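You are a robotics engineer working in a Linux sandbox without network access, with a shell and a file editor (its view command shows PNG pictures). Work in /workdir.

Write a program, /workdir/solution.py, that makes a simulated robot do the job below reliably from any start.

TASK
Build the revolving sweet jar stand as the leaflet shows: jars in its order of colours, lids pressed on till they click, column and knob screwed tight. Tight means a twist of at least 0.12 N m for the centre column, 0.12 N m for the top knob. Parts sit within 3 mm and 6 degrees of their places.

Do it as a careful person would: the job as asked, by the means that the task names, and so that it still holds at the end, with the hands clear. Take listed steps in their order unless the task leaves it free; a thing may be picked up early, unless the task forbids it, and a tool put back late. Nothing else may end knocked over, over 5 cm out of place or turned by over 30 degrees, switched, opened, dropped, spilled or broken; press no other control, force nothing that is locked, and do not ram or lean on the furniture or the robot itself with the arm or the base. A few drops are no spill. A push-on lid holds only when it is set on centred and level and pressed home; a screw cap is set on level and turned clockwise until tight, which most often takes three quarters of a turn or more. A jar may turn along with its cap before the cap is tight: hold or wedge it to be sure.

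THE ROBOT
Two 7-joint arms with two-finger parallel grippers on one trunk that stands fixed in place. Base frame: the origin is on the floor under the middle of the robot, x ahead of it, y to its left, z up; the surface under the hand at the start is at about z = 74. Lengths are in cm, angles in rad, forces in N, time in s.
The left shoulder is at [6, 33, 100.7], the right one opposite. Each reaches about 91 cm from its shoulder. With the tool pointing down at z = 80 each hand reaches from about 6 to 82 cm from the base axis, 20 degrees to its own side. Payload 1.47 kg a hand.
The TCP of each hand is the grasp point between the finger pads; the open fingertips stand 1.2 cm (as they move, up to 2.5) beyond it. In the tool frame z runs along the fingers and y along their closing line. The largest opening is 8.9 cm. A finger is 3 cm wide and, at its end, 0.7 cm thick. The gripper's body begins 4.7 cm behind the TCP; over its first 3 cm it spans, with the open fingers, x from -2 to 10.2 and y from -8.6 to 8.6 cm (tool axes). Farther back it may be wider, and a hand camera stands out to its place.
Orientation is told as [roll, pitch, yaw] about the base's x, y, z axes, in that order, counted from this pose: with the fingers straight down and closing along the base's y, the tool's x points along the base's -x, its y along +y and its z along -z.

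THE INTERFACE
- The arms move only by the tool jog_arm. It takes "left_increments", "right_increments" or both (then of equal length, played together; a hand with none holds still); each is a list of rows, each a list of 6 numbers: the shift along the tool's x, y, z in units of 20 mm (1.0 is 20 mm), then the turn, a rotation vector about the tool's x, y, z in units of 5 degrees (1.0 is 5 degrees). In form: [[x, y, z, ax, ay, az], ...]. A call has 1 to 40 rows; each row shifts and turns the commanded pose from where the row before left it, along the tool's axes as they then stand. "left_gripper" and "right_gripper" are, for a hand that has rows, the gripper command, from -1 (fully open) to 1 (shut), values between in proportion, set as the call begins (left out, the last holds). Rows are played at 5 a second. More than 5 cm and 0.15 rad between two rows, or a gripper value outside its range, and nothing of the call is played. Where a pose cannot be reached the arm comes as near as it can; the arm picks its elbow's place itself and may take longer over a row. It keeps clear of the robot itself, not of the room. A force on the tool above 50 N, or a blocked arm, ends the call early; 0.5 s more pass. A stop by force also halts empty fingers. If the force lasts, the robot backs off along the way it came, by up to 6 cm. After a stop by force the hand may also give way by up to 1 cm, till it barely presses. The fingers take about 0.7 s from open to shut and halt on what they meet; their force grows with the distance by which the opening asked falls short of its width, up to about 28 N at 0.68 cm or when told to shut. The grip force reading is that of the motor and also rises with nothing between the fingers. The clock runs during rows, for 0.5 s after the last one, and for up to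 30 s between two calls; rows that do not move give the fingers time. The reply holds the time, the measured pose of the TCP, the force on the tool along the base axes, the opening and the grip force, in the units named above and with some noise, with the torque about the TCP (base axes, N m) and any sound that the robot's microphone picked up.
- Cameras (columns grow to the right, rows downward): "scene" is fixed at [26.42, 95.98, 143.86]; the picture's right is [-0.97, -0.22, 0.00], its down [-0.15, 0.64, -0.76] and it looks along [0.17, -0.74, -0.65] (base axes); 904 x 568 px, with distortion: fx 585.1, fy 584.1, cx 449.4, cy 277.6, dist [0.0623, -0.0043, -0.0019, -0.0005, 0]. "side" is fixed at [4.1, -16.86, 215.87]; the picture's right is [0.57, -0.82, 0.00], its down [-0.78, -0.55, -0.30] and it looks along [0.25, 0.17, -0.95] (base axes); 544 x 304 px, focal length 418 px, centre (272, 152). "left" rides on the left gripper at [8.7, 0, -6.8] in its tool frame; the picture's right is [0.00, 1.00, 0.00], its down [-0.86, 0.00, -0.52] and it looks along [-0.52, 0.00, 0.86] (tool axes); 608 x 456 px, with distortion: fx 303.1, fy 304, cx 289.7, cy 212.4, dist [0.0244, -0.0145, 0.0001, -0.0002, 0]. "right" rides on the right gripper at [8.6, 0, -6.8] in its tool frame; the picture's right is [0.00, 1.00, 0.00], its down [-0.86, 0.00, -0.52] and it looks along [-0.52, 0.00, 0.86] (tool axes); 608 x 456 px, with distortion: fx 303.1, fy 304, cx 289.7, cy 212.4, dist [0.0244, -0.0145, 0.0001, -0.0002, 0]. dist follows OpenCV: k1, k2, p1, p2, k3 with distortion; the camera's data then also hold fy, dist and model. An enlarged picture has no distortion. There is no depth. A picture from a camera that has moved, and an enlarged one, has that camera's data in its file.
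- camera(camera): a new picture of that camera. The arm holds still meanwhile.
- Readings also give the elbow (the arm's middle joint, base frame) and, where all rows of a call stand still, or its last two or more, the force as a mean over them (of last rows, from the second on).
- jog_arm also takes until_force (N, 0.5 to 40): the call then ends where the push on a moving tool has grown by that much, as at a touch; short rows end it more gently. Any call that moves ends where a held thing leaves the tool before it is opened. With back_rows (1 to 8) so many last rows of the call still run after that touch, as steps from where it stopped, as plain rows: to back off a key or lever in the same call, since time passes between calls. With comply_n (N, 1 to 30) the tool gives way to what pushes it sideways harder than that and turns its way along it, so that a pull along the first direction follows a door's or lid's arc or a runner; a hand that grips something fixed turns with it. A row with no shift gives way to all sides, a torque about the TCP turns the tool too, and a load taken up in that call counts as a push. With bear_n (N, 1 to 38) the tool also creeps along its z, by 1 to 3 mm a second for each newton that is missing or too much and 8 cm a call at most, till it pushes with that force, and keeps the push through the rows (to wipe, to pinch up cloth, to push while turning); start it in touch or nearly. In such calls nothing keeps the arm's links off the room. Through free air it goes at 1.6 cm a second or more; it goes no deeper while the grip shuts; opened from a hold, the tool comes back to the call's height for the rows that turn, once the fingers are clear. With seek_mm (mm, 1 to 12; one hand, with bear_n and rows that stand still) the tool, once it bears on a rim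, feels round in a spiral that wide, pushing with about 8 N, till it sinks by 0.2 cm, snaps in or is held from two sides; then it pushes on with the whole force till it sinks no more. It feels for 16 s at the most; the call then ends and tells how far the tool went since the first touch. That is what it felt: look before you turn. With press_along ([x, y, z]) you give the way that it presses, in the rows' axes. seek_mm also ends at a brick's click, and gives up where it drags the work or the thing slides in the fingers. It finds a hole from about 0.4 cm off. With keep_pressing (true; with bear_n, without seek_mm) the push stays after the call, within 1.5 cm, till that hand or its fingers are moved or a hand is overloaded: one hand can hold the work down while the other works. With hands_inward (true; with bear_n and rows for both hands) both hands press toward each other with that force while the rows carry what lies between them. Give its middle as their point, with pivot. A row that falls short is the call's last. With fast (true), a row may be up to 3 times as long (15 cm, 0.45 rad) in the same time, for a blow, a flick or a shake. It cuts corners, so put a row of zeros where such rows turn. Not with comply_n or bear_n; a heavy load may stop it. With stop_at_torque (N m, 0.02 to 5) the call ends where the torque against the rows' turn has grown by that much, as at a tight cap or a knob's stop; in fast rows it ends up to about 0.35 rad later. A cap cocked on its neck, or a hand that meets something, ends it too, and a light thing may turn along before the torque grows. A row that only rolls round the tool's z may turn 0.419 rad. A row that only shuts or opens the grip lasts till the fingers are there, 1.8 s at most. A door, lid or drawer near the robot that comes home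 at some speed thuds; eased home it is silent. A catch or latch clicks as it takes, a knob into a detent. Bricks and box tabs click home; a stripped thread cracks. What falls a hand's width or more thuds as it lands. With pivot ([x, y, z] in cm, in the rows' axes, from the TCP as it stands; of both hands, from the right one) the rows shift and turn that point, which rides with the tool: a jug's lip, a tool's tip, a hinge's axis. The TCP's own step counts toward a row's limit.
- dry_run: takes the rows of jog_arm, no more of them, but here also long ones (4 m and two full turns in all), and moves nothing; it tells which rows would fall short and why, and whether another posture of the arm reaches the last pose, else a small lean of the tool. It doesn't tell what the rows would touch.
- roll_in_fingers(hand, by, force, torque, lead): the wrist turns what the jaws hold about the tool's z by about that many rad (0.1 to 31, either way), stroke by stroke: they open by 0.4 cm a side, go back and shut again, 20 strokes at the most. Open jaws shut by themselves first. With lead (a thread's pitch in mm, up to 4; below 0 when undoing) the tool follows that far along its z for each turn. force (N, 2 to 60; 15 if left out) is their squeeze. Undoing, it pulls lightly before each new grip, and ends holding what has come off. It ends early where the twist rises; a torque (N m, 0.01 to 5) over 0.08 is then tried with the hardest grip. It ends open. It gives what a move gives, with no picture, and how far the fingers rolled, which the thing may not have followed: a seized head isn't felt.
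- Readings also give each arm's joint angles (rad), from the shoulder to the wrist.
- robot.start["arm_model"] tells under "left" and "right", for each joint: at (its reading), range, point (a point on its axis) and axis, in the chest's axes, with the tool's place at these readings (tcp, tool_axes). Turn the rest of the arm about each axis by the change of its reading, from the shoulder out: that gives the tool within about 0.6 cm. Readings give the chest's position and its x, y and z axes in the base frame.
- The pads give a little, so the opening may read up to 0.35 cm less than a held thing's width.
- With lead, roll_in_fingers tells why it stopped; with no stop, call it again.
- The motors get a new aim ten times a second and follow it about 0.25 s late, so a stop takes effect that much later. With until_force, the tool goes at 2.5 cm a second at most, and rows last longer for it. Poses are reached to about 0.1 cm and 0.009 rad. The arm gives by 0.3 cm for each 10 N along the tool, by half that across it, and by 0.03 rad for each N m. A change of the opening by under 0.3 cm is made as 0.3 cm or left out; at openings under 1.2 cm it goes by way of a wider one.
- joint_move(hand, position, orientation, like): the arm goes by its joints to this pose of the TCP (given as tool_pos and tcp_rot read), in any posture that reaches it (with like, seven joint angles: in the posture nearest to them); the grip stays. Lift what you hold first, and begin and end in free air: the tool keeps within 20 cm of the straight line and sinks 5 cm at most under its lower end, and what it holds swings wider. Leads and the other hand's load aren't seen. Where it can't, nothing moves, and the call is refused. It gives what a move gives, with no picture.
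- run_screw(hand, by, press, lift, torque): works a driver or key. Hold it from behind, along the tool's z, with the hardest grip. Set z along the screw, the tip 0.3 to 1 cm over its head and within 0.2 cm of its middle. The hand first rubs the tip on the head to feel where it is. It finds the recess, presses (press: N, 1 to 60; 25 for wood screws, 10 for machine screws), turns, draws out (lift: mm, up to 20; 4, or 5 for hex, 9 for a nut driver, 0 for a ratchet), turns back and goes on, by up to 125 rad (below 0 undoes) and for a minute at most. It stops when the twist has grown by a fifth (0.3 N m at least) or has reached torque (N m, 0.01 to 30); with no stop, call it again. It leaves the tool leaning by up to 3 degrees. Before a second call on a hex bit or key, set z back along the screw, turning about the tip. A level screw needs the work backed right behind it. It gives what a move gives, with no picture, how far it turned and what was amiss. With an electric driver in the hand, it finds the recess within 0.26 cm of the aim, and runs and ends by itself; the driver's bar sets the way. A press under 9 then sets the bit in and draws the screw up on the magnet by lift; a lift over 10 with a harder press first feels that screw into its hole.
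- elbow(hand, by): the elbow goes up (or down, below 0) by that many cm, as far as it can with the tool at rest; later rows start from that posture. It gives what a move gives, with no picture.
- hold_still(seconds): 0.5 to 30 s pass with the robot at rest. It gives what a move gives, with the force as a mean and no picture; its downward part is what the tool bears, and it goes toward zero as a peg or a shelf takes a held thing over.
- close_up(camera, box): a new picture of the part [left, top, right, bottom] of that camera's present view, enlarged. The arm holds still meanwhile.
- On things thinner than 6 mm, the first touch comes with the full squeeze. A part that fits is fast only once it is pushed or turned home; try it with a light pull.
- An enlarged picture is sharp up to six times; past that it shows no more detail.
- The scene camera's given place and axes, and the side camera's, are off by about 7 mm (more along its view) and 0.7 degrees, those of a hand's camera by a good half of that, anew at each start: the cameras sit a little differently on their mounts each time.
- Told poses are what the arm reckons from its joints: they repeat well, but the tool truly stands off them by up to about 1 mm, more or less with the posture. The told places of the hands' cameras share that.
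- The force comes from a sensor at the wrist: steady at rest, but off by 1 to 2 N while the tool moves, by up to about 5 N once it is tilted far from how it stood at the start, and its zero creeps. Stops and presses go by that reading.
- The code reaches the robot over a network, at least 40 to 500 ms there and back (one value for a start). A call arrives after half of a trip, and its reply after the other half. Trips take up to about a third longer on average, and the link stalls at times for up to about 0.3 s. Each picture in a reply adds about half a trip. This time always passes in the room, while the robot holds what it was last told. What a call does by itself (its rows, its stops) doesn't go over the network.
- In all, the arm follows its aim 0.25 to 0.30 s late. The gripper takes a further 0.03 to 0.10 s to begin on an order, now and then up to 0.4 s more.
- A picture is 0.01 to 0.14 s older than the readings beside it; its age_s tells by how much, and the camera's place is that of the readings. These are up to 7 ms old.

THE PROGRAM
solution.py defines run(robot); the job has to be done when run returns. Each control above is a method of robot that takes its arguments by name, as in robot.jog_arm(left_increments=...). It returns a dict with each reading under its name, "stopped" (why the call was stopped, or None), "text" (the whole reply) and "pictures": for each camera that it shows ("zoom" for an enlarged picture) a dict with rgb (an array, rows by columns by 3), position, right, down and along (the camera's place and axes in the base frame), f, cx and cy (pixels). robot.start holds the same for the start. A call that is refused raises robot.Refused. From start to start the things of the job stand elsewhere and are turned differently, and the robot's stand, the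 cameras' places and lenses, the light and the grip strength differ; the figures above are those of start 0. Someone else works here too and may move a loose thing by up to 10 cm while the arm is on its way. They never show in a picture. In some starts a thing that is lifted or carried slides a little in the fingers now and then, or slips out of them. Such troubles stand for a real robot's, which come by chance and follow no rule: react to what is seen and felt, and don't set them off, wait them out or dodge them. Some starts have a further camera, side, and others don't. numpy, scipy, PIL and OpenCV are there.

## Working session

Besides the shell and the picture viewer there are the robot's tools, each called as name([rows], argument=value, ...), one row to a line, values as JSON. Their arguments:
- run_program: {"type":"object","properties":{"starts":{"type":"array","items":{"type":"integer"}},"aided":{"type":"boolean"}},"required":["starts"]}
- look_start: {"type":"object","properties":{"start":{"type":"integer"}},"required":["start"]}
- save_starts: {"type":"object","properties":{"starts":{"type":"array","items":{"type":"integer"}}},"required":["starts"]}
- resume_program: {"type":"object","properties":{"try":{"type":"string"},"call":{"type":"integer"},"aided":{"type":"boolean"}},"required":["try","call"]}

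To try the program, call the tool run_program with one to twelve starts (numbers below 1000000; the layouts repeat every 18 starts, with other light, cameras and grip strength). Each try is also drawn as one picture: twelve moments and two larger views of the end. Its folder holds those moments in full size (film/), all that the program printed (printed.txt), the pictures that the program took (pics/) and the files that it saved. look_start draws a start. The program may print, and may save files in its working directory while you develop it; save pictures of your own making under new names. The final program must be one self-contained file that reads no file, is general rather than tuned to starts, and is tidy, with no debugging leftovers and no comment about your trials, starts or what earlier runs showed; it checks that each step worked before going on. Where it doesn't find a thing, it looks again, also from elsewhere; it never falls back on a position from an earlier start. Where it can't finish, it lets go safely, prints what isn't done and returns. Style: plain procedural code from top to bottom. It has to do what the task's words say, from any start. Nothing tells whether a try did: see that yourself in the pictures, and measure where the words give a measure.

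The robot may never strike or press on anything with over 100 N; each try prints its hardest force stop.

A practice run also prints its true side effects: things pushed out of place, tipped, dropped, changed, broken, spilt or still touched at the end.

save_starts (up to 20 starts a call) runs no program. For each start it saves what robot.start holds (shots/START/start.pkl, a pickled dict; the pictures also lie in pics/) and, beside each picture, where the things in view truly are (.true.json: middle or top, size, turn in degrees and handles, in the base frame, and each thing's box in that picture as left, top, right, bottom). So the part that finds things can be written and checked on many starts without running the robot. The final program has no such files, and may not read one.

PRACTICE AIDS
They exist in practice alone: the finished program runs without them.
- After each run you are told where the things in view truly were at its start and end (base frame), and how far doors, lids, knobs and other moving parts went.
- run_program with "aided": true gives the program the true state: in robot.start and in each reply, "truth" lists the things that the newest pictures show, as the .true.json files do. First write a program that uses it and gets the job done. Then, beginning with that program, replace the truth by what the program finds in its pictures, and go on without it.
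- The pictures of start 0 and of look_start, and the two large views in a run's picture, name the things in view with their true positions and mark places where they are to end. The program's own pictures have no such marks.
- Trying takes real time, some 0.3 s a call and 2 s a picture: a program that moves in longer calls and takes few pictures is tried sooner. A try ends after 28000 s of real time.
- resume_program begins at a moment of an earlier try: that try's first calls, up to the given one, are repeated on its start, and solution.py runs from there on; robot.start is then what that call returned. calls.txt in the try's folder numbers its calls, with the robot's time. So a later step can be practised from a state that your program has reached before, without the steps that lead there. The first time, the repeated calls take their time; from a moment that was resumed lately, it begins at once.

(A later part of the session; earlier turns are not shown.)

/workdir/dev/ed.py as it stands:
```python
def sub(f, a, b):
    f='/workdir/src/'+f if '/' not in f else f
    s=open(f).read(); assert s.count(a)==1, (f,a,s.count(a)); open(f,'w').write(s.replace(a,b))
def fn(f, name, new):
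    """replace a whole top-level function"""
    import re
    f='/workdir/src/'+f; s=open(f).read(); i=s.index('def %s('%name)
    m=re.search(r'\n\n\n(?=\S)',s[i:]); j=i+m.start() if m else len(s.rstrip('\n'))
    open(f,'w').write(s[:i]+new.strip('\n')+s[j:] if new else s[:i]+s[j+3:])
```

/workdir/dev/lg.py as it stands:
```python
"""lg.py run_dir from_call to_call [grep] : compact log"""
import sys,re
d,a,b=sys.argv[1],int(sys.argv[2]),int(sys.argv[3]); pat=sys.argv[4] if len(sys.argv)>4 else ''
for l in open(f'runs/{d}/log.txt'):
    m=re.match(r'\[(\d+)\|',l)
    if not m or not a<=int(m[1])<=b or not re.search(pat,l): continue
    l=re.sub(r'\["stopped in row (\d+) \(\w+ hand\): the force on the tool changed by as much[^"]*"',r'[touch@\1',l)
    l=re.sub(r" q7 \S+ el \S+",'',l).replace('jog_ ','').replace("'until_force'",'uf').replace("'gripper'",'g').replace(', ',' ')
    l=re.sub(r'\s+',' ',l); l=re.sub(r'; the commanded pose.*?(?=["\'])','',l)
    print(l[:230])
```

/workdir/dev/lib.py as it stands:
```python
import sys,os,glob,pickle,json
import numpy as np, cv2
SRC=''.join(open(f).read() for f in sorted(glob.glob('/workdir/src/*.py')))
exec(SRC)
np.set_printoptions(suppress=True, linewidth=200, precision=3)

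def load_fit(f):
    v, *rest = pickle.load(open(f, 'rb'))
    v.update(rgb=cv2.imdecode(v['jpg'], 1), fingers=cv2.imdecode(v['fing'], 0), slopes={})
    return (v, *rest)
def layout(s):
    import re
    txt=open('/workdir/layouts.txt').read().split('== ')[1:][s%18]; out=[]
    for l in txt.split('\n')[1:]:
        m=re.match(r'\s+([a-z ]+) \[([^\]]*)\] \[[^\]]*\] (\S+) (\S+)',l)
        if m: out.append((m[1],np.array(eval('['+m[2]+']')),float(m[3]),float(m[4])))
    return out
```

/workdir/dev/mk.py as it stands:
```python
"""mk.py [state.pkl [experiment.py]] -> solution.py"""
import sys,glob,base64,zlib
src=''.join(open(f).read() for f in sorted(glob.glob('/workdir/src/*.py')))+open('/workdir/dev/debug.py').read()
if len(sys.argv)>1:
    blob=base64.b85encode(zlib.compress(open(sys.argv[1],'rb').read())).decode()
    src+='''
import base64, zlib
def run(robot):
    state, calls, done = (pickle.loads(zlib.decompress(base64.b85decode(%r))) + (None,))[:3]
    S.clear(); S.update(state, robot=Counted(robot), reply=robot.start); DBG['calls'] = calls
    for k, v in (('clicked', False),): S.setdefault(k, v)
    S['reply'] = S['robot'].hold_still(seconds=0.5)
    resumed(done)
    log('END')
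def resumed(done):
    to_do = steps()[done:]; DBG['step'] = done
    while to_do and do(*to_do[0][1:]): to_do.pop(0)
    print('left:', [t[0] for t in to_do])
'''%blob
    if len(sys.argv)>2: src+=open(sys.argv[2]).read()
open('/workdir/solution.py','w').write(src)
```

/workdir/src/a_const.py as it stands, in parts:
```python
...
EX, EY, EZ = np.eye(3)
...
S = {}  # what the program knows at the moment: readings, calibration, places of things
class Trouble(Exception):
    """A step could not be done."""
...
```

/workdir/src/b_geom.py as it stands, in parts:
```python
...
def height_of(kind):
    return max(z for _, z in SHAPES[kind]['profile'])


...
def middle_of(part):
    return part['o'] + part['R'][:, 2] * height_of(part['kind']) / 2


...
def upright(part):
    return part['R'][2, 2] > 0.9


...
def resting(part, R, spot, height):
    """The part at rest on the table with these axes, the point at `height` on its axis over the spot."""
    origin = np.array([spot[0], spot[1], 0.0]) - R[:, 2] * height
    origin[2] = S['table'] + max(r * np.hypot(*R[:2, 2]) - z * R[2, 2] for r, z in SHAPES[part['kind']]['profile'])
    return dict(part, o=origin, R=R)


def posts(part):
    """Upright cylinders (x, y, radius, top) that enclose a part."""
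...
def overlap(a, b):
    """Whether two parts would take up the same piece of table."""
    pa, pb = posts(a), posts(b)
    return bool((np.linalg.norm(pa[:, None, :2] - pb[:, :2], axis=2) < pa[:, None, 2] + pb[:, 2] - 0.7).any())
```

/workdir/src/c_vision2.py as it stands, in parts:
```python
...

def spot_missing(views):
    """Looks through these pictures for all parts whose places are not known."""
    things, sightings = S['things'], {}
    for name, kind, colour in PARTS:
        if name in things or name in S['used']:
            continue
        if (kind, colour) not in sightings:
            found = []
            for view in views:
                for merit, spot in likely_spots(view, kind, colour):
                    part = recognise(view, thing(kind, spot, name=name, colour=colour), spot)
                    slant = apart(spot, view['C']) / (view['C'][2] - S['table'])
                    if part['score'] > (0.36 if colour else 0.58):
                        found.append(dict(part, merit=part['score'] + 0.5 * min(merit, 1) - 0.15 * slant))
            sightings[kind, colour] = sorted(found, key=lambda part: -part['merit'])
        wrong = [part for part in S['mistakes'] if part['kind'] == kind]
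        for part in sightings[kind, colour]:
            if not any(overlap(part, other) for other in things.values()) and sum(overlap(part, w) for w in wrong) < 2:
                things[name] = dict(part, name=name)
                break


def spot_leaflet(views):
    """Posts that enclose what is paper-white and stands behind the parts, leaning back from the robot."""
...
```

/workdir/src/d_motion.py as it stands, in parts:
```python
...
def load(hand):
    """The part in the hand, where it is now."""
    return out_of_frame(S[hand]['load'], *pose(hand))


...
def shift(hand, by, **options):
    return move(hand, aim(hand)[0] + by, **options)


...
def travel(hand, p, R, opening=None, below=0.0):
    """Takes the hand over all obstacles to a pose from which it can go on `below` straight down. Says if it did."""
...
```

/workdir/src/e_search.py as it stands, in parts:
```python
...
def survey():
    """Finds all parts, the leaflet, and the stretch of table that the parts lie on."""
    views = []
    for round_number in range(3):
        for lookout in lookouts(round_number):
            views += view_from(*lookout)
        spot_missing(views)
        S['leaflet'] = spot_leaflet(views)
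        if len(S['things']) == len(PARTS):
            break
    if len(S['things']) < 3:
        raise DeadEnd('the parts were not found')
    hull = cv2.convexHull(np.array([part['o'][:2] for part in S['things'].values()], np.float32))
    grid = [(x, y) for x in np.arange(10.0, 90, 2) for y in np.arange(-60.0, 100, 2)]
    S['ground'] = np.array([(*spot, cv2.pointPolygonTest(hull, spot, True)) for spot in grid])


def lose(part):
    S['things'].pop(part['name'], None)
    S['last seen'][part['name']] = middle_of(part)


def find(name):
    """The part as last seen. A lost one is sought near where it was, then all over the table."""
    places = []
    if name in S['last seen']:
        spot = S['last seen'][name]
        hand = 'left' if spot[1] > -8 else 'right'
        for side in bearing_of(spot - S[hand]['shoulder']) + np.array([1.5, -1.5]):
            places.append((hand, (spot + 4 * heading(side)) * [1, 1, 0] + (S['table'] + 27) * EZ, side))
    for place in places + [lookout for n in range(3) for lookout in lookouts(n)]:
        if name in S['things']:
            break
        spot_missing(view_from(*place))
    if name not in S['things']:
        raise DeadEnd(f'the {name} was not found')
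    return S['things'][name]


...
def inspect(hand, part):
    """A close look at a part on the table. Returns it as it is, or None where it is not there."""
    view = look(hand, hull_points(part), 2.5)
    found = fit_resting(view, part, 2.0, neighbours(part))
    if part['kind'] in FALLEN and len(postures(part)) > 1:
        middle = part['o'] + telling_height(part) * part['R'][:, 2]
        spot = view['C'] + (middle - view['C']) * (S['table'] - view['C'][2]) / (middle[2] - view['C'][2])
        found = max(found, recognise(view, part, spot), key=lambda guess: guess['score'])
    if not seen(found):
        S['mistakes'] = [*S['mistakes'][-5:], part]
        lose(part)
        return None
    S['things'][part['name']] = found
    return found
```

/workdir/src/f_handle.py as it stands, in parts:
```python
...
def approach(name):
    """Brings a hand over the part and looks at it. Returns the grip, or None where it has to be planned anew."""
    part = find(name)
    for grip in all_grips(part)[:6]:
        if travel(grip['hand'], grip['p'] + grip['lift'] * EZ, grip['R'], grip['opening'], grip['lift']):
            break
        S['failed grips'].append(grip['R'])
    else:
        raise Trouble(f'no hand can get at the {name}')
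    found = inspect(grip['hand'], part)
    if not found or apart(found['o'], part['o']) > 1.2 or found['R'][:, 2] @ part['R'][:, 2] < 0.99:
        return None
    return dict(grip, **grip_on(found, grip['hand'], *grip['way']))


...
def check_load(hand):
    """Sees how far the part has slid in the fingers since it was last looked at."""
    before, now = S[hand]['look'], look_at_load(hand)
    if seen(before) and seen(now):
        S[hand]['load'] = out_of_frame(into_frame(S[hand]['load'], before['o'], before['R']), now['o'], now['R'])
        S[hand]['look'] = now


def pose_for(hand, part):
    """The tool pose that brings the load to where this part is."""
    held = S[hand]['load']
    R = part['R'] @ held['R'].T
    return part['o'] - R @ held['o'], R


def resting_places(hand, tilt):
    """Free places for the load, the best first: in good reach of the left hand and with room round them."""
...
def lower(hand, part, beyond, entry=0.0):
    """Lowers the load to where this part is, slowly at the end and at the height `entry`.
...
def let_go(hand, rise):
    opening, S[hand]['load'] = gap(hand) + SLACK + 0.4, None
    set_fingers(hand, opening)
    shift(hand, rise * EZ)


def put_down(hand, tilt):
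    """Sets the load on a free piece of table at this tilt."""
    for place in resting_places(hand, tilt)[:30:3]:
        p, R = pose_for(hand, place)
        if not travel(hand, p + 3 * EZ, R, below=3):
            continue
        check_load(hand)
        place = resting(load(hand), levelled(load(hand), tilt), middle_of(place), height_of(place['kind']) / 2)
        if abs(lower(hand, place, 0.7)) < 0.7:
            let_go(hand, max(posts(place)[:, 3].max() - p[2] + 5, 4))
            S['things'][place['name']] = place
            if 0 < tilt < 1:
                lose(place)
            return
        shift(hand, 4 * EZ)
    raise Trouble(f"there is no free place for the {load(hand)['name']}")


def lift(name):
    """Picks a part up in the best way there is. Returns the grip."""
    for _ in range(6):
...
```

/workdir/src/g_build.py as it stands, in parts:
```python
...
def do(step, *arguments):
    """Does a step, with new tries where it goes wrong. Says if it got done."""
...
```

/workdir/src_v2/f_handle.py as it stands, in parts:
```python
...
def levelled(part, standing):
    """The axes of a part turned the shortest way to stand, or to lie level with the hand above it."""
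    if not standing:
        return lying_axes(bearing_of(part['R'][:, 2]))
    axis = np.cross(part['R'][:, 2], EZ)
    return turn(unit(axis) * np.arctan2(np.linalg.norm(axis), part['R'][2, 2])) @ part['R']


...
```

```bash
cd /workdir && python3 dev/lg.py 023_start7 0 999 'STEP|TROUBLE|LOSE|GRIP|SPOT|fit|recognise|LOAD|touch|stopped' | cut -c1-220; cat runs/023_start7/printed.txt | tail
```

```text
[238|538s] SPOTTED green jar 64,39 0.47 | lid 1 66,15 0.78 MISSING ['lid 2' 'lid 3' 'lid 4' 'lid 5' 'white jar'] 
[241|549s] SPOTTED lid 2 31,-3 1.00 | white jar 57,-2 0.61 MISSING ['lid 3' 'lid 4' 'lid 5'] 
[244|560s] SPOTTED lid 3 52,60 0.90 | lid 4 44,57 0.85 | lid 5 57,66 0.88 MISSING [] 
[244|560s] STEP take ('green jar',) real 436s cpu 11s 
[247|568s] fit f001_c247_jar o [65.07 38.44 74.05] d [ 0.8 -0.91 0. ] axis [0. 0. 1.] yaw 0.0 score 0.32 ERR [1.17 0.64 0.65] tilt 92 yaw 8.0 
[247|568s] recognise [63.75 42.25 76.65] [ 0.06 -1. 0. ] score 0.43 
[250|574s] fit f002_c250_jar o [63.78 40.36 76.65] d [ 0.03 -1.89 0. ] axis [ 0.06 -1. 0. ] yaw -86.8 score 0.53 ERR [ 0.05 -0.53 0.15] tilt 92 yaw 8.0 
[250|574s] recognise [64.04 34.91 76.65] [-0.04 1. 0. ] score 0.50 
[253|578s] fit f003_c253_jar o [63.74 40.26 76.65] d [-0.04 -0.1 0. ] axis [ 0.06 -1. 0. ] yaw -86.5 score 0.54 ERR [ 0.03 -0.64 0.15] tilt 92 yaw 8.0 
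[253|578s] recognise [63.77 40.25 76.65] [ 0.04 -1. 0. ] score 0.54 
[253|578s] GRIP green jar left [ 0. -0.55 0. ] False 0.0 cost 0.82 
[257|585s] fit f004_c257_jar o [63.76 40.74 76.55] d [-0.04 0.48 -0.1 ] axis [ 0.06 -1. -0.02] yaw 93.7 score 0.61 ERR [-0.04 -0.15 -0.02] tilt 92 yaw 8.0 
[261|592s] fit f005_c261_jar o [64.03 39.85 76.8 ] d [-0.07 -0.17 -0.35] axis [-0. -0.01 1. ] yaw -86.4 score 0.70 ERR [-0.07 0.01 0.4 ] tilt 2 yaw -68.0 
[261|592s] LOAD green jar slid(tool) [-0.19 0.08 0.36] rot [-0. -0.01 0. ] before ERR [-0. 0.22 0.75] tilt 2 yaw -68.0 after ERR [-0.07 0.01 0.4 ] tilt 2 yaw -68.0 
[263|596s] l 12 {uf: 4} [63.98 41.8 78.22] [0.011 1.037 1.639] F [-0.7 -0.2 -0.3] gap 5.2 [touch@9] 
[268|606s] fit f006_c268_jar o [64.01 40. 74.05] d [0.01 0. 0. ] axis [ 0. -0. 1.] yaw -86.4 score 0.77 ERR [-0.09 0. 0.05] tilt 0 yaw -69.0 
[268|606s] recognise [64.01 40. 74.05] [0. 0. 1.] score 0.78 
[268|606s] GRIP green jar left [0. 0. 0.] True 0.0 cost 0.38 
[272|613s] fit f007_c272_jar o [63.9 39.98 73.99] d [-0.11 0. -0.06] axis [ 0.02 -0. 1. ] yaw 0.0 score 0.70 ERR [-0.14 -0.02 -0.01] tilt 0 yaw -69.0 
[273|615s] STEP <lambda> () real 491s cpu 14s 
[276|618s] fit f008_c276_jar o [63.89 40. 77.01] d [-0.1 -0.02 -0.09] axis [ 0.01 -0. 1. ] yaw 0.0 score 0.69 ERR [-0.07 -0.01 -0.09] tilt 0 yaw -69.0 
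[276|618s] LOAD green jar slid(tool) [-0.02 0.03 0.03] rot [-0. 0.01 -0. ] before ERR [-0.01 0.01 0. ] tilt 0 yaw -69.0 after ERR [-0.02 -0.01 -0.03] tilt 0 yaw -69.0 
[278|623s] l 13 {uf: 4} [64.15 39.99 78.94] [0.002 -0.007 3.138] F [-0.5 -0.2 0.2] gap 5.11 [touch@12] 
[280|626s] STEP take ('white jar',) real 505s cpu 15s 
[283|634s] fit f009_c283_jar o [56.78 -2.74 76.65] d [-0.21 -0.25 0. ] axis [-0.59 -0.81 0. ] yaw -126.1 score 0.49 ERR [-0.25 -0.35 0.05] tilt 88 yaw 142.0 
[283|634s] recognise [56.78 -2.74 76.65] [-0.59 -0.81 0. ] score 0.49 
[283|634s] GRIP white jar left [ 0. -0.55 0. ] False 0.0 cost 1.27 
[287|642s] fit f010_c287_jar o [56.78 -2.7 76.45] d [-0.01 0.05 -0.2 ] axis [-0.59 -0.81 0.02] yaw -126.1 score 0.52 ERR [-0.34 -0.31 -0.08] tilt 88 yaw 142.0 
[292|652s] fit f011_c292_jar o [53.97 -2.2 77.02] d [-0.1 -0.13 -0.19] axis [-0. 0.01 1. ] yaw -81.1 score 0.62 ERR [-0.04 0.03 0.32] tilt 2 yaw 153.0 
[292|652s] LOAD white jar slid(tool) [-0.15 0.08 0.05] rot [ 0. -0.02 0. ] before ERR [0.06 0.14 0.51] tilt 2 yaw 153.0 after ERR [-0.02 0.16 0.36] tilt 2 yaw 153.0 
[294|657s] l 12 {uf: 4} [53.79 -0.47 77.92] [-0.008 1.035 1.71] F [-0.4 0.0 -1.6] gap 5.2 [touch@9] 
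[299|664s] fit f012_c299_jar o [54.02 -2.16 74.05] d [ 0.02 -0.16 0. ] axis [0. 0. 1.] yaw -81.1 score 0.80 ERR [-0.08 0.04 0.05] tilt 0 yaw 153.0 
[299|664s] recognise [54.02 -2.16 74.05] [0. 0. 1.] score 0.77 
[299|664s] GRIP white jar left [4.71 0. 0. ] True 0.0 cost 0.38 
[303|672s] fit f013_c303_jar o [54. -2.16 74.03] d [-0.02 0.01 -0.02] axis [-0. 0.01 1. ] yaw -81.1 score 0.57 ERR [-0.11 0.09 0.03] tilt 0 yaw 153.0 
[304|674s] STEP <lambda> () real 554s cpu 17s 
[307|676s] fit f014_c307_jar o [53.96 -2.06 77. ] d [-0.06 -0.01 -0.05] axis [-0. 0.02 1. ] yaw -81.1 score 0.54 ERR [-0.04 0.09 -0. ] tilt 0 yaw 153.0 
[307|676s] LOAD white jar slid(tool) [0. 0.03 0.03] rot [-0. 0. 0.] before ERR [0.01 0.04 0.05] tilt 0 yaw 153.0 after ERR [-0.02 0.04 0.02] tilt 0 yaw 153.0 
[309|681s] l 13 {uf: 4} [54.01 -2.0 78.86] [-0.002 -0.001 1.573] F [0.0 -0.5 -0.2] gap 5.11 [touch@12] 
[311|684s] STEP take ('lid 2',) real 566s cpu 18s 
[314|690s] fit f015_c314_lid o [30.79 -2.89 74.05] d [-0.06 0.02 0. ] axis [0. 0. 1.] yaw 0.0 score 0.98 ERR [-0.01 0.01 0.05] tilt 0 yaw -19.0 
[314|690s] recognise [30.79 -2.89 74.05] [0. 0. 1.] score 0.98 
[314|690s] GRIP lid 2 left [0.52 0. 0. ] True 0.0 cost 0.98 
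[318|697s] fit f016_c318_lid o [30.85 -2.92 74.04] d [ 0.04 -0. -0.01] axis [ 0.01 -0. 1. ] yaw 0.0 score 0.87 ERR [ 0.07 -0.02 0.04] tilt 0 yaw -19.0 
[319|699s] STEP <lambda> () real 580s cpu 19s 
[322|707s] fit f017_c322_lid o [57.81 50.16 76.98] d [ 0.03 -0.07 -0.04] axis [0. 0. 1.] yaw 0.5 score 0.89 ERR [ 0.02 -0.04 -0.02] tilt 1 yaw -19.0 
[322|707s] LOAD lid 2 slid(tool) [-0.05 0.05 0.03] rot [-0. 0. 0.] before ERR [-0.03 0.03 0.02] tilt 1 yaw -19.0 after ERR [-0.04 -0.04 -0.01] tilt 1 yaw -19.0 
[324|712s] l 13 {uf: 4} [58.15 50.23 77.83] [0.002 -0.005 -2.615] F [0.1 -0.6 0.1] gap 1.76 [touch@11] 
```

```bash
cd /workdir && cat > dev/e15.py <<'E'
def resumed(done):
    for n in list(S['things']):
        if n.startswith('ghost'): del S['things'][n]
    for name in ('green jar', 'white jar', 'lid 1', 'lid 3', 'lid 4', 'lid 5'): find(name)
    for name in ('lid 1',):
        do(take, name)
        do(lambda: None)
E
python3 dev/mk.py runs/022_start7/state_0234.pkl dev/e15.py
```

```text
(no output)
```

resume_program(try="022_start7", call=234, aided=true)

```text
start 7: the program ran to its end; ended at 821 s after 131 calls; force stops 0; side effects: none; picture: runs/024_start7/film.png
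truly, at the start (base frame, cm): jar stand foot middle [41.8, 12.3, 77.8], turned -68.0 degrees; thrust bearing middle [55.1, 31.4, 74.5], turned 101.0 degrees; large jar carrier middle [41.1, 36.1, 75.5], turned -94.0 degrees; red sweet jar middle [35.6, 59.9, 77.1], turned 137.0 degrees; yellow sweet jar middle [24.5, -7.0, 77.1], turned -62.0 degrees; green sweet jar middle [57.8, 44.4, 77.1], turned -173.0 degrees; purple sweet jar middle [26.6, -23.2, 77.1], turned 162.0 degrees; thrust bearing middle [26.1, 9.5, 74.5], turned 103.0 degrees; small jar carrier middle [41.7, -14.8, 75.5], turned 87.0 degrees; orange sweet jar middle [26.0, 41.2, 77.1], turned 1.0 degrees; blue sweet jar middle [56.9, -27.9, 77.1], turned 154.0 degrees; white sweet jar middle [37.4, -30.6, 77.1], turned -60.0 degrees; centre column middle [60.8, 19.8, 75.6], turned 3.0 degrees; top knob middle [58.2, -14.0, 75.3], turned -114.0 degrees; jar lid middle [44.0, 56.0, 75.3], turned -105.0 degrees; jar lid middle [23.3, 26.4, 75.3], turned -101.0 degrees
truly, at the end (base frame, cm): jar stand foot middle [41.8, 12.3, 77.8], turned -68.0 degrees; thrust bearing middle [55.1, 31.4, 74.5], turned 101.0 degrees; large jar carrier middle [41.1, 36.1, 75.5], turned -94.0 degrees; red sweet jar middle [35.6, 59.9, 77.1], turned 137.0 degrees; yellow sweet jar middle [24.5, -7.0, 77.1], turned -62.0 degrees; green sweet jar middle [63.9, 37.8, 76.5], turned 8.0 degrees; purple sweet jar middle [26.6, -23.2, 77.1], turned 162.0 degrees; thrust bearing middle [26.1, 9.5, 74.5], turned 103.0 degrees; small jar carrier middle [41.7, -14.8, 75.5], turned 87.0 degrees; orange sweet jar middle [26.0, 41.2, 77.1], turned 1.0 degrees; blue sweet jar middle [56.9, -27.9, 77.1], turned 154.0 degrees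; white sweet jar middle [55.2, -4.9, 76.6], turned 142.0 degrees; centre column middle [60.8, 19.8, 75.6], turned 3.0 degrees; top knob middle [58.2, -14.0, 75.3], turned -114.0 degrees; jar lid middle [43.5, 56.7, 75.3], turned 117.0 degrees; jar lid middle [30.8, -2.9, 75.3], turned -19.0 degrees
```

```bash
cd /workdir && python3 dev/lg.py 024_start7 244 999 'STEP|TROUBLE|LOSE|GRIP|SPOT|fit|recognise|LOAD|touch|stopped' | cut -c1-200; cat runs/024_start7/printed.txt | tail
```

```text
[244|559s] SPOTTED MISSING ['lid 5' 'white jar'] 
[249|574s] SPOTTED white jar 65,-4 0.53 MISSING ['lid 5'] 
[254|589s] SPOTTED MISSING ['lid 5'] 
[257|598s] SPOTTED MISSING ['lid 5'] 
[262|612s] SPOTTED MISSING ['lid 5'] 
[265|620s] SPOTTED MISSING ['lid 5'] 
[270|633s] SPOTTED lid 5 44,58 0.77 MISSING [] 
[270|633s] STEP take ('lid 1',) real 130s cpu 29s 
[273|644s] fit f001_c273_lid o [65.81 15.11 76.37] d [0.29 0.08 0. ] axis [-0.24 -0.62 -0.74] yaw 69.2 score 0.44 ERR? 
[273|644s] recognise [65.46 15.04 76.37] [ 0.47 -0.47 -0.74] score 0.84 
[276|649s] fit f002_c276_lid o [65.42 15.02 76.37] d [-0.04 -0.03 0. ] axis [ 0.48 -0.47 -0.74] yaw 135.4 score 0.93 ERR? 
[276|649s] recognise [65.42 15.02 76.37] [ 0.47 -0.48 -0.74] score 0.94 
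[276|649s] GRIP lid 1 left [3.14 0. 0. ] False 2.41 cost 4.71 
[280|656s] fit f003_c280_lid o [65.45 15.1 76.32] d [-0.01 0.04 -0.05] axis [ 0.48 -0.49 -0.73] yaw 134.6 score 0.99 ERR? 
[284|667s] fit f004_c284_lid o [56.33 51.14 79.22] d [-0. -0. -0.07] axis [-0.17 0.66 -0.73] yaw -75.4 score 0.99 ERR? 
[284|667s] LOAD lid 1 slid(tool) [-0.03 -0.02 0.02] rot [-0. 0. -0.] before ERR? after ERR? 
[286|672s] l 12 {uf: 4} [56.11 51.56 77.42] [-0.007 -0.009 1.829] F [-0.1 -0.3 -0.8] gap 4.64 [touch@10] 
[291|683s] fit f005_c291_lid o [56.31 51.23 76.37] d [0.09 0.07 0. ] axis [-0.21 0.63 -0.74] yaw -71.6 score 0.70 ERR? 
[291|683s] recognise [56.31 51.23 76.37] [-0.21 0.63 -0.74] score 0.70 
[291|683s] GRIP lid 1 left [ 0. -0.52 0. ] False 0.84 cost 0.56 
[295|692s] fit f006_c295_lid o [56.33 51.26 76.3 ] d [ 0.01 0.02 -0.07] axis [-0.22 0.65 -0.73] yaw -71.6 score 0.93 ERR? 
[301|707s] fit f007_c301_lid o [55.91 53.02 78.79] d [-0.04 -0.01 0.02] axis [ 0.05 -0.73 0.68] yaw -86.5 score 0.91 ERR? 
[301|707s] LOAD lid 1 slid(tool) [-0.03 0.02 -0.06] rot [-0. -0. -0.] before ERR? after ERR? 
[303|712s] l 13 {uf: 4} [55.92 54.25 76.57] [-0.002 1.042 1.631] F [-0.9 -0.1 0.7] gap 4.61 [touch@12] 
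[305|715s] LOSE lid 1 [55.94 52.97 75.8 ] None since lift 20.8 
[308|723s] SPOTTED lid 1 52,60 0.84 MISSING [] 
[311|731s] fit f008_c311_lid o [51.63 60.35 74.05] d [ 0.02 -0.01 0. ] axis [0. 0. 1.] yaw 0.0 score 0.98 ERR? 
[311|731s] recognise [51.63 60.35 74.05] [0. 0. 1.] score 0.98 
[311|731s] GRIP lid 1 left [0.52 0. 0. ] True 0.0 cost 0.65 
[315|738s] fit f009_c315_lid o [51.62 60.44 74.02] d [ 0.05 -0.01 -0.03] axis [0.01 0. 1. ] yaw 0.0 score 0.91 ERR? 
[316|740s] STEP <lambda> () real 255s cpu 36s 
[319|744s] fit f010_c319_lid o [56.01 51.96 77.08] d [-0.01 -0.06 0.01] axis [-0. 0.01 1. ] yaw -0.0 score 0.92 ERR? 
[319|744s] LOAD lid 1 slid(tool) [-0.07 0.01 -0.03] rot [-0. -0. -0.] before ERR? after ERR? 
[321|747s] l 12 {uf: 4} [55.99 52.04 80.32] [-0.002 -0.005 -2.618] F [-0.5 -0.3 -0.2] gap 1.8 [touch@3] 
[325|751s] fit f011_c325_lid o [56.08 51.97 77.12] d [ 0.06 -0.02 -0.03] axis [ 0. -0. 1.] yaw -30.0 score 0.83 ERR? 
[325|751s] LOAD lid 1 slid(tool) [ 0.02 -0.02 -0. ] rot [-0. 0. -0.] before ERR? after ERR? 
[327|754s] l 12 {uf: 4} [56.04 52.01 80.29] [-0.002 0.004 -3.14] F [-0.6 -0.4 -0.4] gap 1.8 [touch@3] 
[331|760s] fit f012_c331_lid o [56.03 52.12 77.06] d [ 0.01 0.08 -0.04] axis [0. 0.02 1. ] yaw 45.0 score 0.72 ERR? 
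[331|760s] LOAD lid 1 slid(tool) [ 0.05 -0.05 0.02] rot [-0. -0.01 -0. ] before ERR? after ERR? 
[333|763s] l 12 {uf: 4} [56.09 51.87 80.12] [0.002 0.01 -1.831] F [-0.4 -0.3 -0.3] gap 1.8 [touch@4] 
[337|770s] fit f013_c337_lid o [56.11 51.95 77.04] d [ 0.07 -0.17 -0.04] axis [-0.07 0.04 1. ] yaw -60.0 score 0.75 ERR? 
[337|770s] LOAD lid 1 slid(tool) [0. 0.07 0.02] rot [-0. 0.08 -0. ] before ERR? after ERR? 
[339|773s] l 12 {uf: 4} [56.13 51.87 80.28] [0.003 -0.077 2.622] F [-0.4 0.1 -0.2] gap 1.8 [touch@3] 
[343|781s] fit f014_c343_lid o [56.11 51.94 77.15] d [ 0.03 -0.12 0.03] axis [-0.04 0.07 1. ] yaw 89.8 score 0.79 ERR? 
[343|781s] LOAD lid 1 slid(tool) [-0.06 -0.07 -0.05] rot [ 0. -0.07 -0. ] before ERR? after ERR? 
[345|784s] l 12 {uf: 4} [55.91 51.97 80.29] [0.003 -0.007 -1.045] F [-0.3 -0.3 -0.3] gap 1.8 [touch@3] 
[349|793s] fit f015_c349_lid o [55.87 52. 77.07] d [-0.13 -0.12 0. ] axis [0. 0.02 1. ] yaw -120.1 score 0.87 ERR? 
[349|793s] LOAD lid 1 slid(tool) [ 0.04 0.09 -0.03] rot [-0. 0.03 -0. ] before ERR? after ERR? 
[351|797s] l 12 {uf: 4} [56.05 51.9 80.27] [0.0 -0.035 1.571] F [-0.4 -0.4 -0.3] gap 1.8 [touch@3] 
[355|801s] fit f016_c355_lid o [56.12 52.14 77.11] d [ 0.06 0.04 -0.05] axis [-0.05 -0.08 1. ] yaw -150.0 score 0.95 ERR? 
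[355|801s] LOAD lid 1 slid(tool) [ 0.01 -0.07 0.02] rot [ 0. -0.08 -0. ] before ERR? after ERR? 
[357|804s] l 12 {uf: 4} [56.07 52.1 80.18] [0.004 0.054 1.051] F [-0.3 -0.1 -0.3] gap 1.8 [touch@3] 
[361|813s] fit f017_c361_lid o [62.06 50.01 77.1 ] d [-0.02 -0.08 -0. ] axis [0.01 0.03 1. ] yaw 30.1 score 0.99 ERR? 
[361|813s] LOAD lid 1 slid(tool) [-0.09 -0.01 -0.03] rot [ 0. -0.02 -0. ] before ERR? after ERR? 
[363|818s] l 12 {uf: 4} [62.06 49.94 77.72] [-0.002 0.077 -2.091] F [0.0 -0.2 0.0] gap 1.8 [touch@11] 
```

```bash
cd /workdir && python3 dev/lg.py 024_start7 234 270 'SPOT' | cut -c1-200; ls runs/024_start7/w*.pkl; python3 - <<'E'
import pickle,cv2,numpy as np,glob
ims=[]
for f in sorted(glob.glob('runs/024_start7/w*.pkl'))[:5]+['runs/024_start7/w308.pkl']:
    v=pickle.load(open(f,'rb'))
    im=v['rgb'][:,:,::-1].copy(); cv2.putText(im,f[-8:]+' '+v.get('name',''),(5,25),0,.8,(0,0,255),2)
    ims.append(cv2.resize(im,None,fx=.8,fy=.8,interpolation=cv2.INTER_AREA))
cv2.imwrite('/tmp/a.png',np.vstack([np.hstack(ims[i:i+3]) for i in range(0,len(ims),3)]))
E
```

```text
[238|538s] SPOTTED green jar 64,35 0.44 | lid 1 66,15 0.80 MISSING ['lid 2' 'lid 3' 'lid 4' 'lid 5' 'white jar'] 
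[241|548s] SPOTTED lid 2 31,-3 1.00 | lid 3 63,3 0.73 | lid 4 56,-5 0.59 MISSING ['lid 5' 'white jar'] 
[244|559s] SPOTTED MISSING ['lid 5' 'white jar'] 
[249|574s] SPOTTED white jar 65,-4 0.53 MISSING ['lid 5'] 
[254|589s] SPOTTED MISSING ['lid 5'] 
[257|598s] SPOTTED MISSING ['lid 5'] 
[262|612s] SPOTTED MISSING ['lid 5'] 
[265|620s] SPOTTED MISSING ['lid 5'] 
[270|633s] SPOTTED lid 5 44,58 0.77 MISSING [] 
runs/024_start7/w238.pkl
runs/024_start7/w241.pkl
runs/024_start7/w244.pkl
runs/024_start7/w249.pkl
runs/024_start7/w254.pkl
runs/024_start7/w257.pkl
runs/024_start7/w262.pkl
runs/024_start7/w265.pkl
runs/024_start7/w270.pkl
runs/024_start7/w308.pkl
```

View /tmp/a.png

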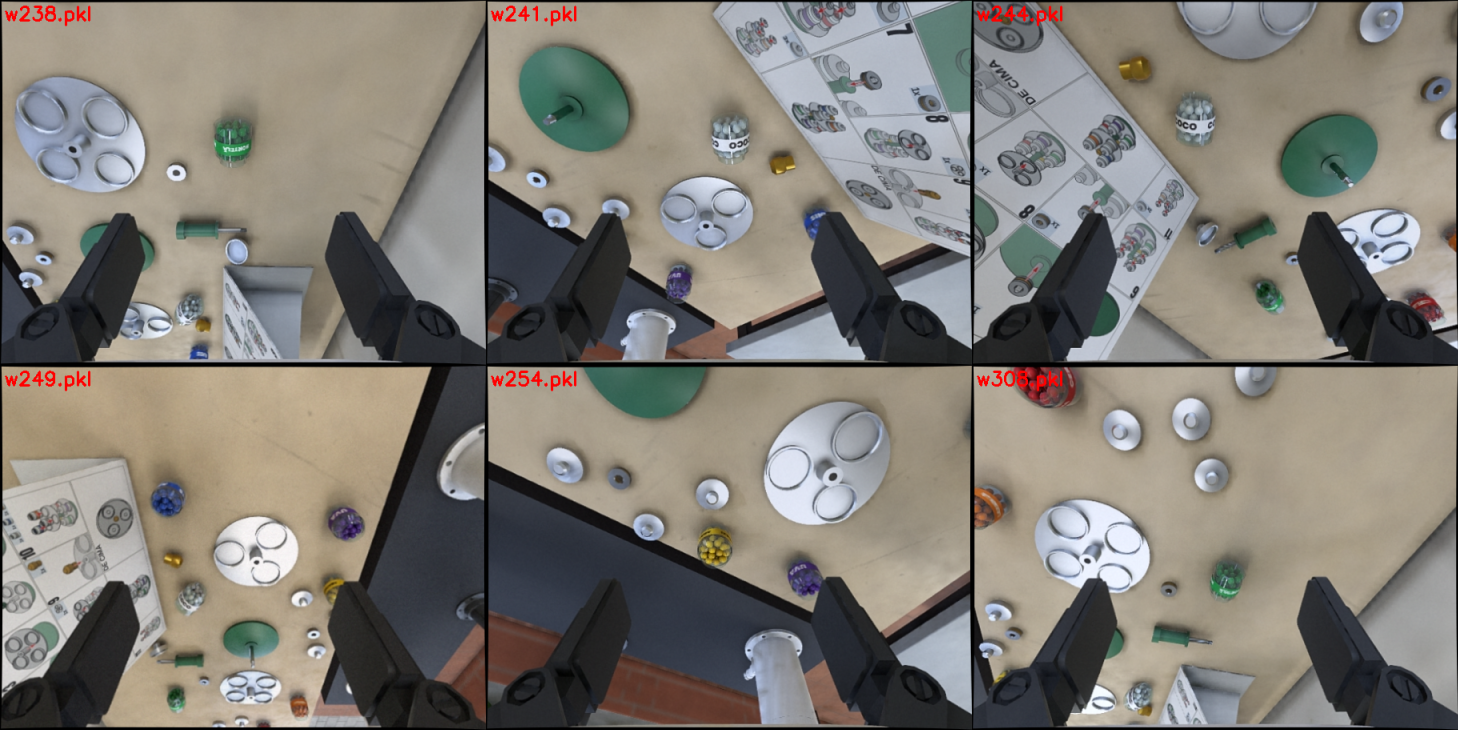

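```bash
cd /workdir && python3 - <<'E'
exec(open('dev/ed.py').read())
sub('c_vision2.py','''                    if part['score'] > (0.36 if colour else 0.58):
''','''                    if part['score'] > (0.36 if colour else 0.58 if upright(part) else 0.75) and not on_leaflet(part):
''')
sub('c_vision2.py','''def spot_missing(views):''','''def on_leaflet(part):
    """Whether the part would stand where the leaflet is: then it is one of its drawings."""
    tall = S['leaflet'][S['leaflet'][:, 3] > S['table'] + 7]
    return bool((np.linalg.norm(tall[:, :2] - middle_of(part)[:2], axis=1) < 1.5).any())


def spot_missing(views):''')
sub('e_search.py','''def find(name):''','''def doubt(part):
    """Forgets a part that is not as it seemed. A place that has misled twice is not believed again."""
    S['mistakes'] = [*S['mistakes'][-5:], part]
    lose(part)


def find(name):''')
sub('e_search.py','''        S['mistakes'] = [*S['mistakes'][-5:], part]
        lose(part)
        return None''','''        doubt(part)
        return None''')
sub('f_handle.py','''    else:
        raise Trouble(f'no hand can get at the {name}')''','''    else:
        doubt(part)
        raise Trouble(f'no hand can get at the {name}')''')
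fn('f_handle.py','put_down','''
def put_down(hand, tilt):
    """Sets the load on a free piece of table at this tilt."""
    taken = []
    for place in resting_places(hand, tilt)[::3]:
        p, R = pose_for(hand, place)
        if any(overlap(place, other) for other in taken) or not travel(hand, p + 3 * EZ, R, below=3):
            continue
        check_load(hand)
        place = resting(load(hand), levelled(load(hand), tilt), middle_of(place), height_of(place['kind']) / 2)
        if abs(lower(hand, place, 0.7)) < 0.7:
            let_go(hand, max(posts(place)[:, 3].max() - p[2] + 5, 4))
            S['things'][place['name']] = place
            if 0 < tilt < 1:
                lose(place)
            return
        shift(hand, 4 * EZ)
        taken.append(place)
    raise Trouble(f"there is no free place for the {load(hand)['name']}")
''')
sub('e_search.py','''        spot_missing(views)
        S['leaflet'] = spot_leaflet(views)
''','''        spot_missing(views)
        S['leaflet'] = spot_leaflet(views)
''')
E
cat dev/t_survey.py | head -40
```

```text
exec(open('dev/lib.py').read())
import time
tops=[]
for d in sys.argv[1:]:
    s=int(d.split('start')[1].strip('/'))
    V=pickle.load(open(d+'/survey.pkl','rb'))['views']
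    S.clear(); S.update(left={},right={},table=74.0,things={},mistakes=[])
    t=time.time(); spot_missing(V); LF=spot_leaflet(V); t=time.time()-t
    T=layout(s); msg=[]
    key={'foot':'foot','large carrier':'large','small carrier':'small','column':'column','knob':'knob','lid':'lid','bearing':'bearing'}
    for name,kind,colour in PARTS:
        p=S['things'].get(name)
        if not p: msg.append('MISSING '+name); continue
        c=[t_ for t_ in T if (key.get(kind) or colour) in t_[0]]; c=min(c,key=lambda t_:apart(t_[1],middle_of(p))); e=apart(c[1],middle_of(p))
        ang='' if upright(p) else ' a%.0f'%np.degrees(wrap(bearing_of(p['R'][:,2])-np.radians(c[2]-90)))
        msg.append('%s %.2f/%.2f%s%s'%(name[:3],p['score'],p['merit'],' ERR%.1f'%e if e>.5 and kind!='lid' else '',ang))
    print(s,'%.0fs'%t,len(LF),' | '.join(msg))
    im=np.zeros((600,400,3),np.uint8); best=np.full((600,400),1e9)
    X,Y=np.meshgrid(10+np.arange(400)*.25,100-np.arange(600)*.25)
    for v in V:
        f=laid_flat(v); cells=((np.dstack([X,Y])-f['spots'][0,0,:2])/CELL).astype(np.float32)
        dd=np.hypot(X-v['C'][0],Y-v['C'][1])+1e6*(cv2.remap(f['shown'].astype(np.uint8),cells,None,0)==0); k=dd<best; best[k]=dd[k]; im[k]=cv2.remap(f['rgb'],cells,None,1)[k][:,::-1]
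    for p in S['things'].values():
        for x,y,r,_ in posts(p): cv2.circle(im,(int((x-10)*4),int((100-y)*4)),int(r*4),(255,0,0),1)
    for x,y,r,z in LF: cv2.circle(im,(int((x-10)*4),int((100-y)*4)),1,(0,0,255),-1)
    tops.append(im)
while len(tops)%4: tops.append(0*tops[0])
cv2.imwrite('v/s.jpg',np.vstack([np.hstack(tops[i:i+4]) for i in range(0,len(tops),4)]))
```

```bash
cd /workdir && sed -i "s/things={},mistakes=\[\])/things={},mistakes=[],used=[],leaflet=np.zeros((0,4)),**{'last seen':{}})/" dev/t_survey.py && python3 dev/t_survey.py $(dirname $(ls runs/*/survey.pkl | head -4)) | cut -c1-330; python3 dev/mk.py; python3 -m pyflakes solution.py 2>/dev/null | head
```

```text
1 28s 219 foo 0.84/1.28 | lar 0.79/1.26 | sma 0.78/1.20 | red 0.60/0.98 | yel 0.56/0.92 | gre 0.58/0.97 | pur 0.42/0.80 | ora 0.60/0.89 | blu 0.49/0.84 | col 0.80/1.16 a90 | kno 0.82/1.17 a-3 | lid 0.81/1.28 | lid 0.82/1.23 | lid 0.82/1.22 | lid 0.78/1.18 | lid 0.77/1.18 | lid 0.80/1.18 | lid 0.74/1.09 | whi 0.65/1.08 | bea 0.84
2 26s 104 foo 0.82/1.26 | lar 0.82/1.26 | sma 0.90/1.32 | red 0.50/0.91 | yel 0.50/0.91 | gre 0.51/0.92 | pur 0.57/0.90 | ora 0.58/0.95 | blu 0.42/0.80 | col 0.58/0.97 a90 | kno 0.77/1.15 a-1 | lid 0.99/1.47 | lid 0.91/1.35 | lid 0.91/1.32 | lid 0.89/1.31 | lid 0.82/1.27 | lid 0.77/1.20 | lid 0.82/1.17 | whi 0.58/0.96 ERR0.9 | b
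3 25s 121 foo 0.86/1.30 | lar 0.78/1.23 | sma 0.84/1.23 | red 0.54/0.91 | yel 0.60/0.98 | gre 0.52/0.93 | pur 0.52/0.84 | ora 0.61/0.96 | blu 0.65/1.04 | col 0.77/1.00 a91 | kno 0.68/1.03 a2 | lid 0.96/1.42 | lid 0.89/1.34 | lid 0.85/1.31 | lid 0.88/1.31 | lid 0.86/1.26 | lid 0.85/1.24 | lid 0.83/1.22 | whi 0.63/1.05 | bea 0.89/
4 23s 231 foo 0.82/1.27 | lar 0.79/1.26 | sma 0.83/1.25 | red 0.53/0.94 | yel 0.61/0.94 | gre 0.50/0.86 | pur 0.59/0.90 | ora 0.59/0.94 | blu 0.55/0.92 | col 0.84/1.20 a90 | kno 0.83/1.21 a2 | lid 0.90/1.39 | lid 0.92/1.37 | lid 0.80/1.26 | lid 0.83/1.23 | lid 0.78/1.22 | lid 0.81/1.21 | lid 0.79/1.08 | whi 0.70/1.10 | bea 0.92/
```

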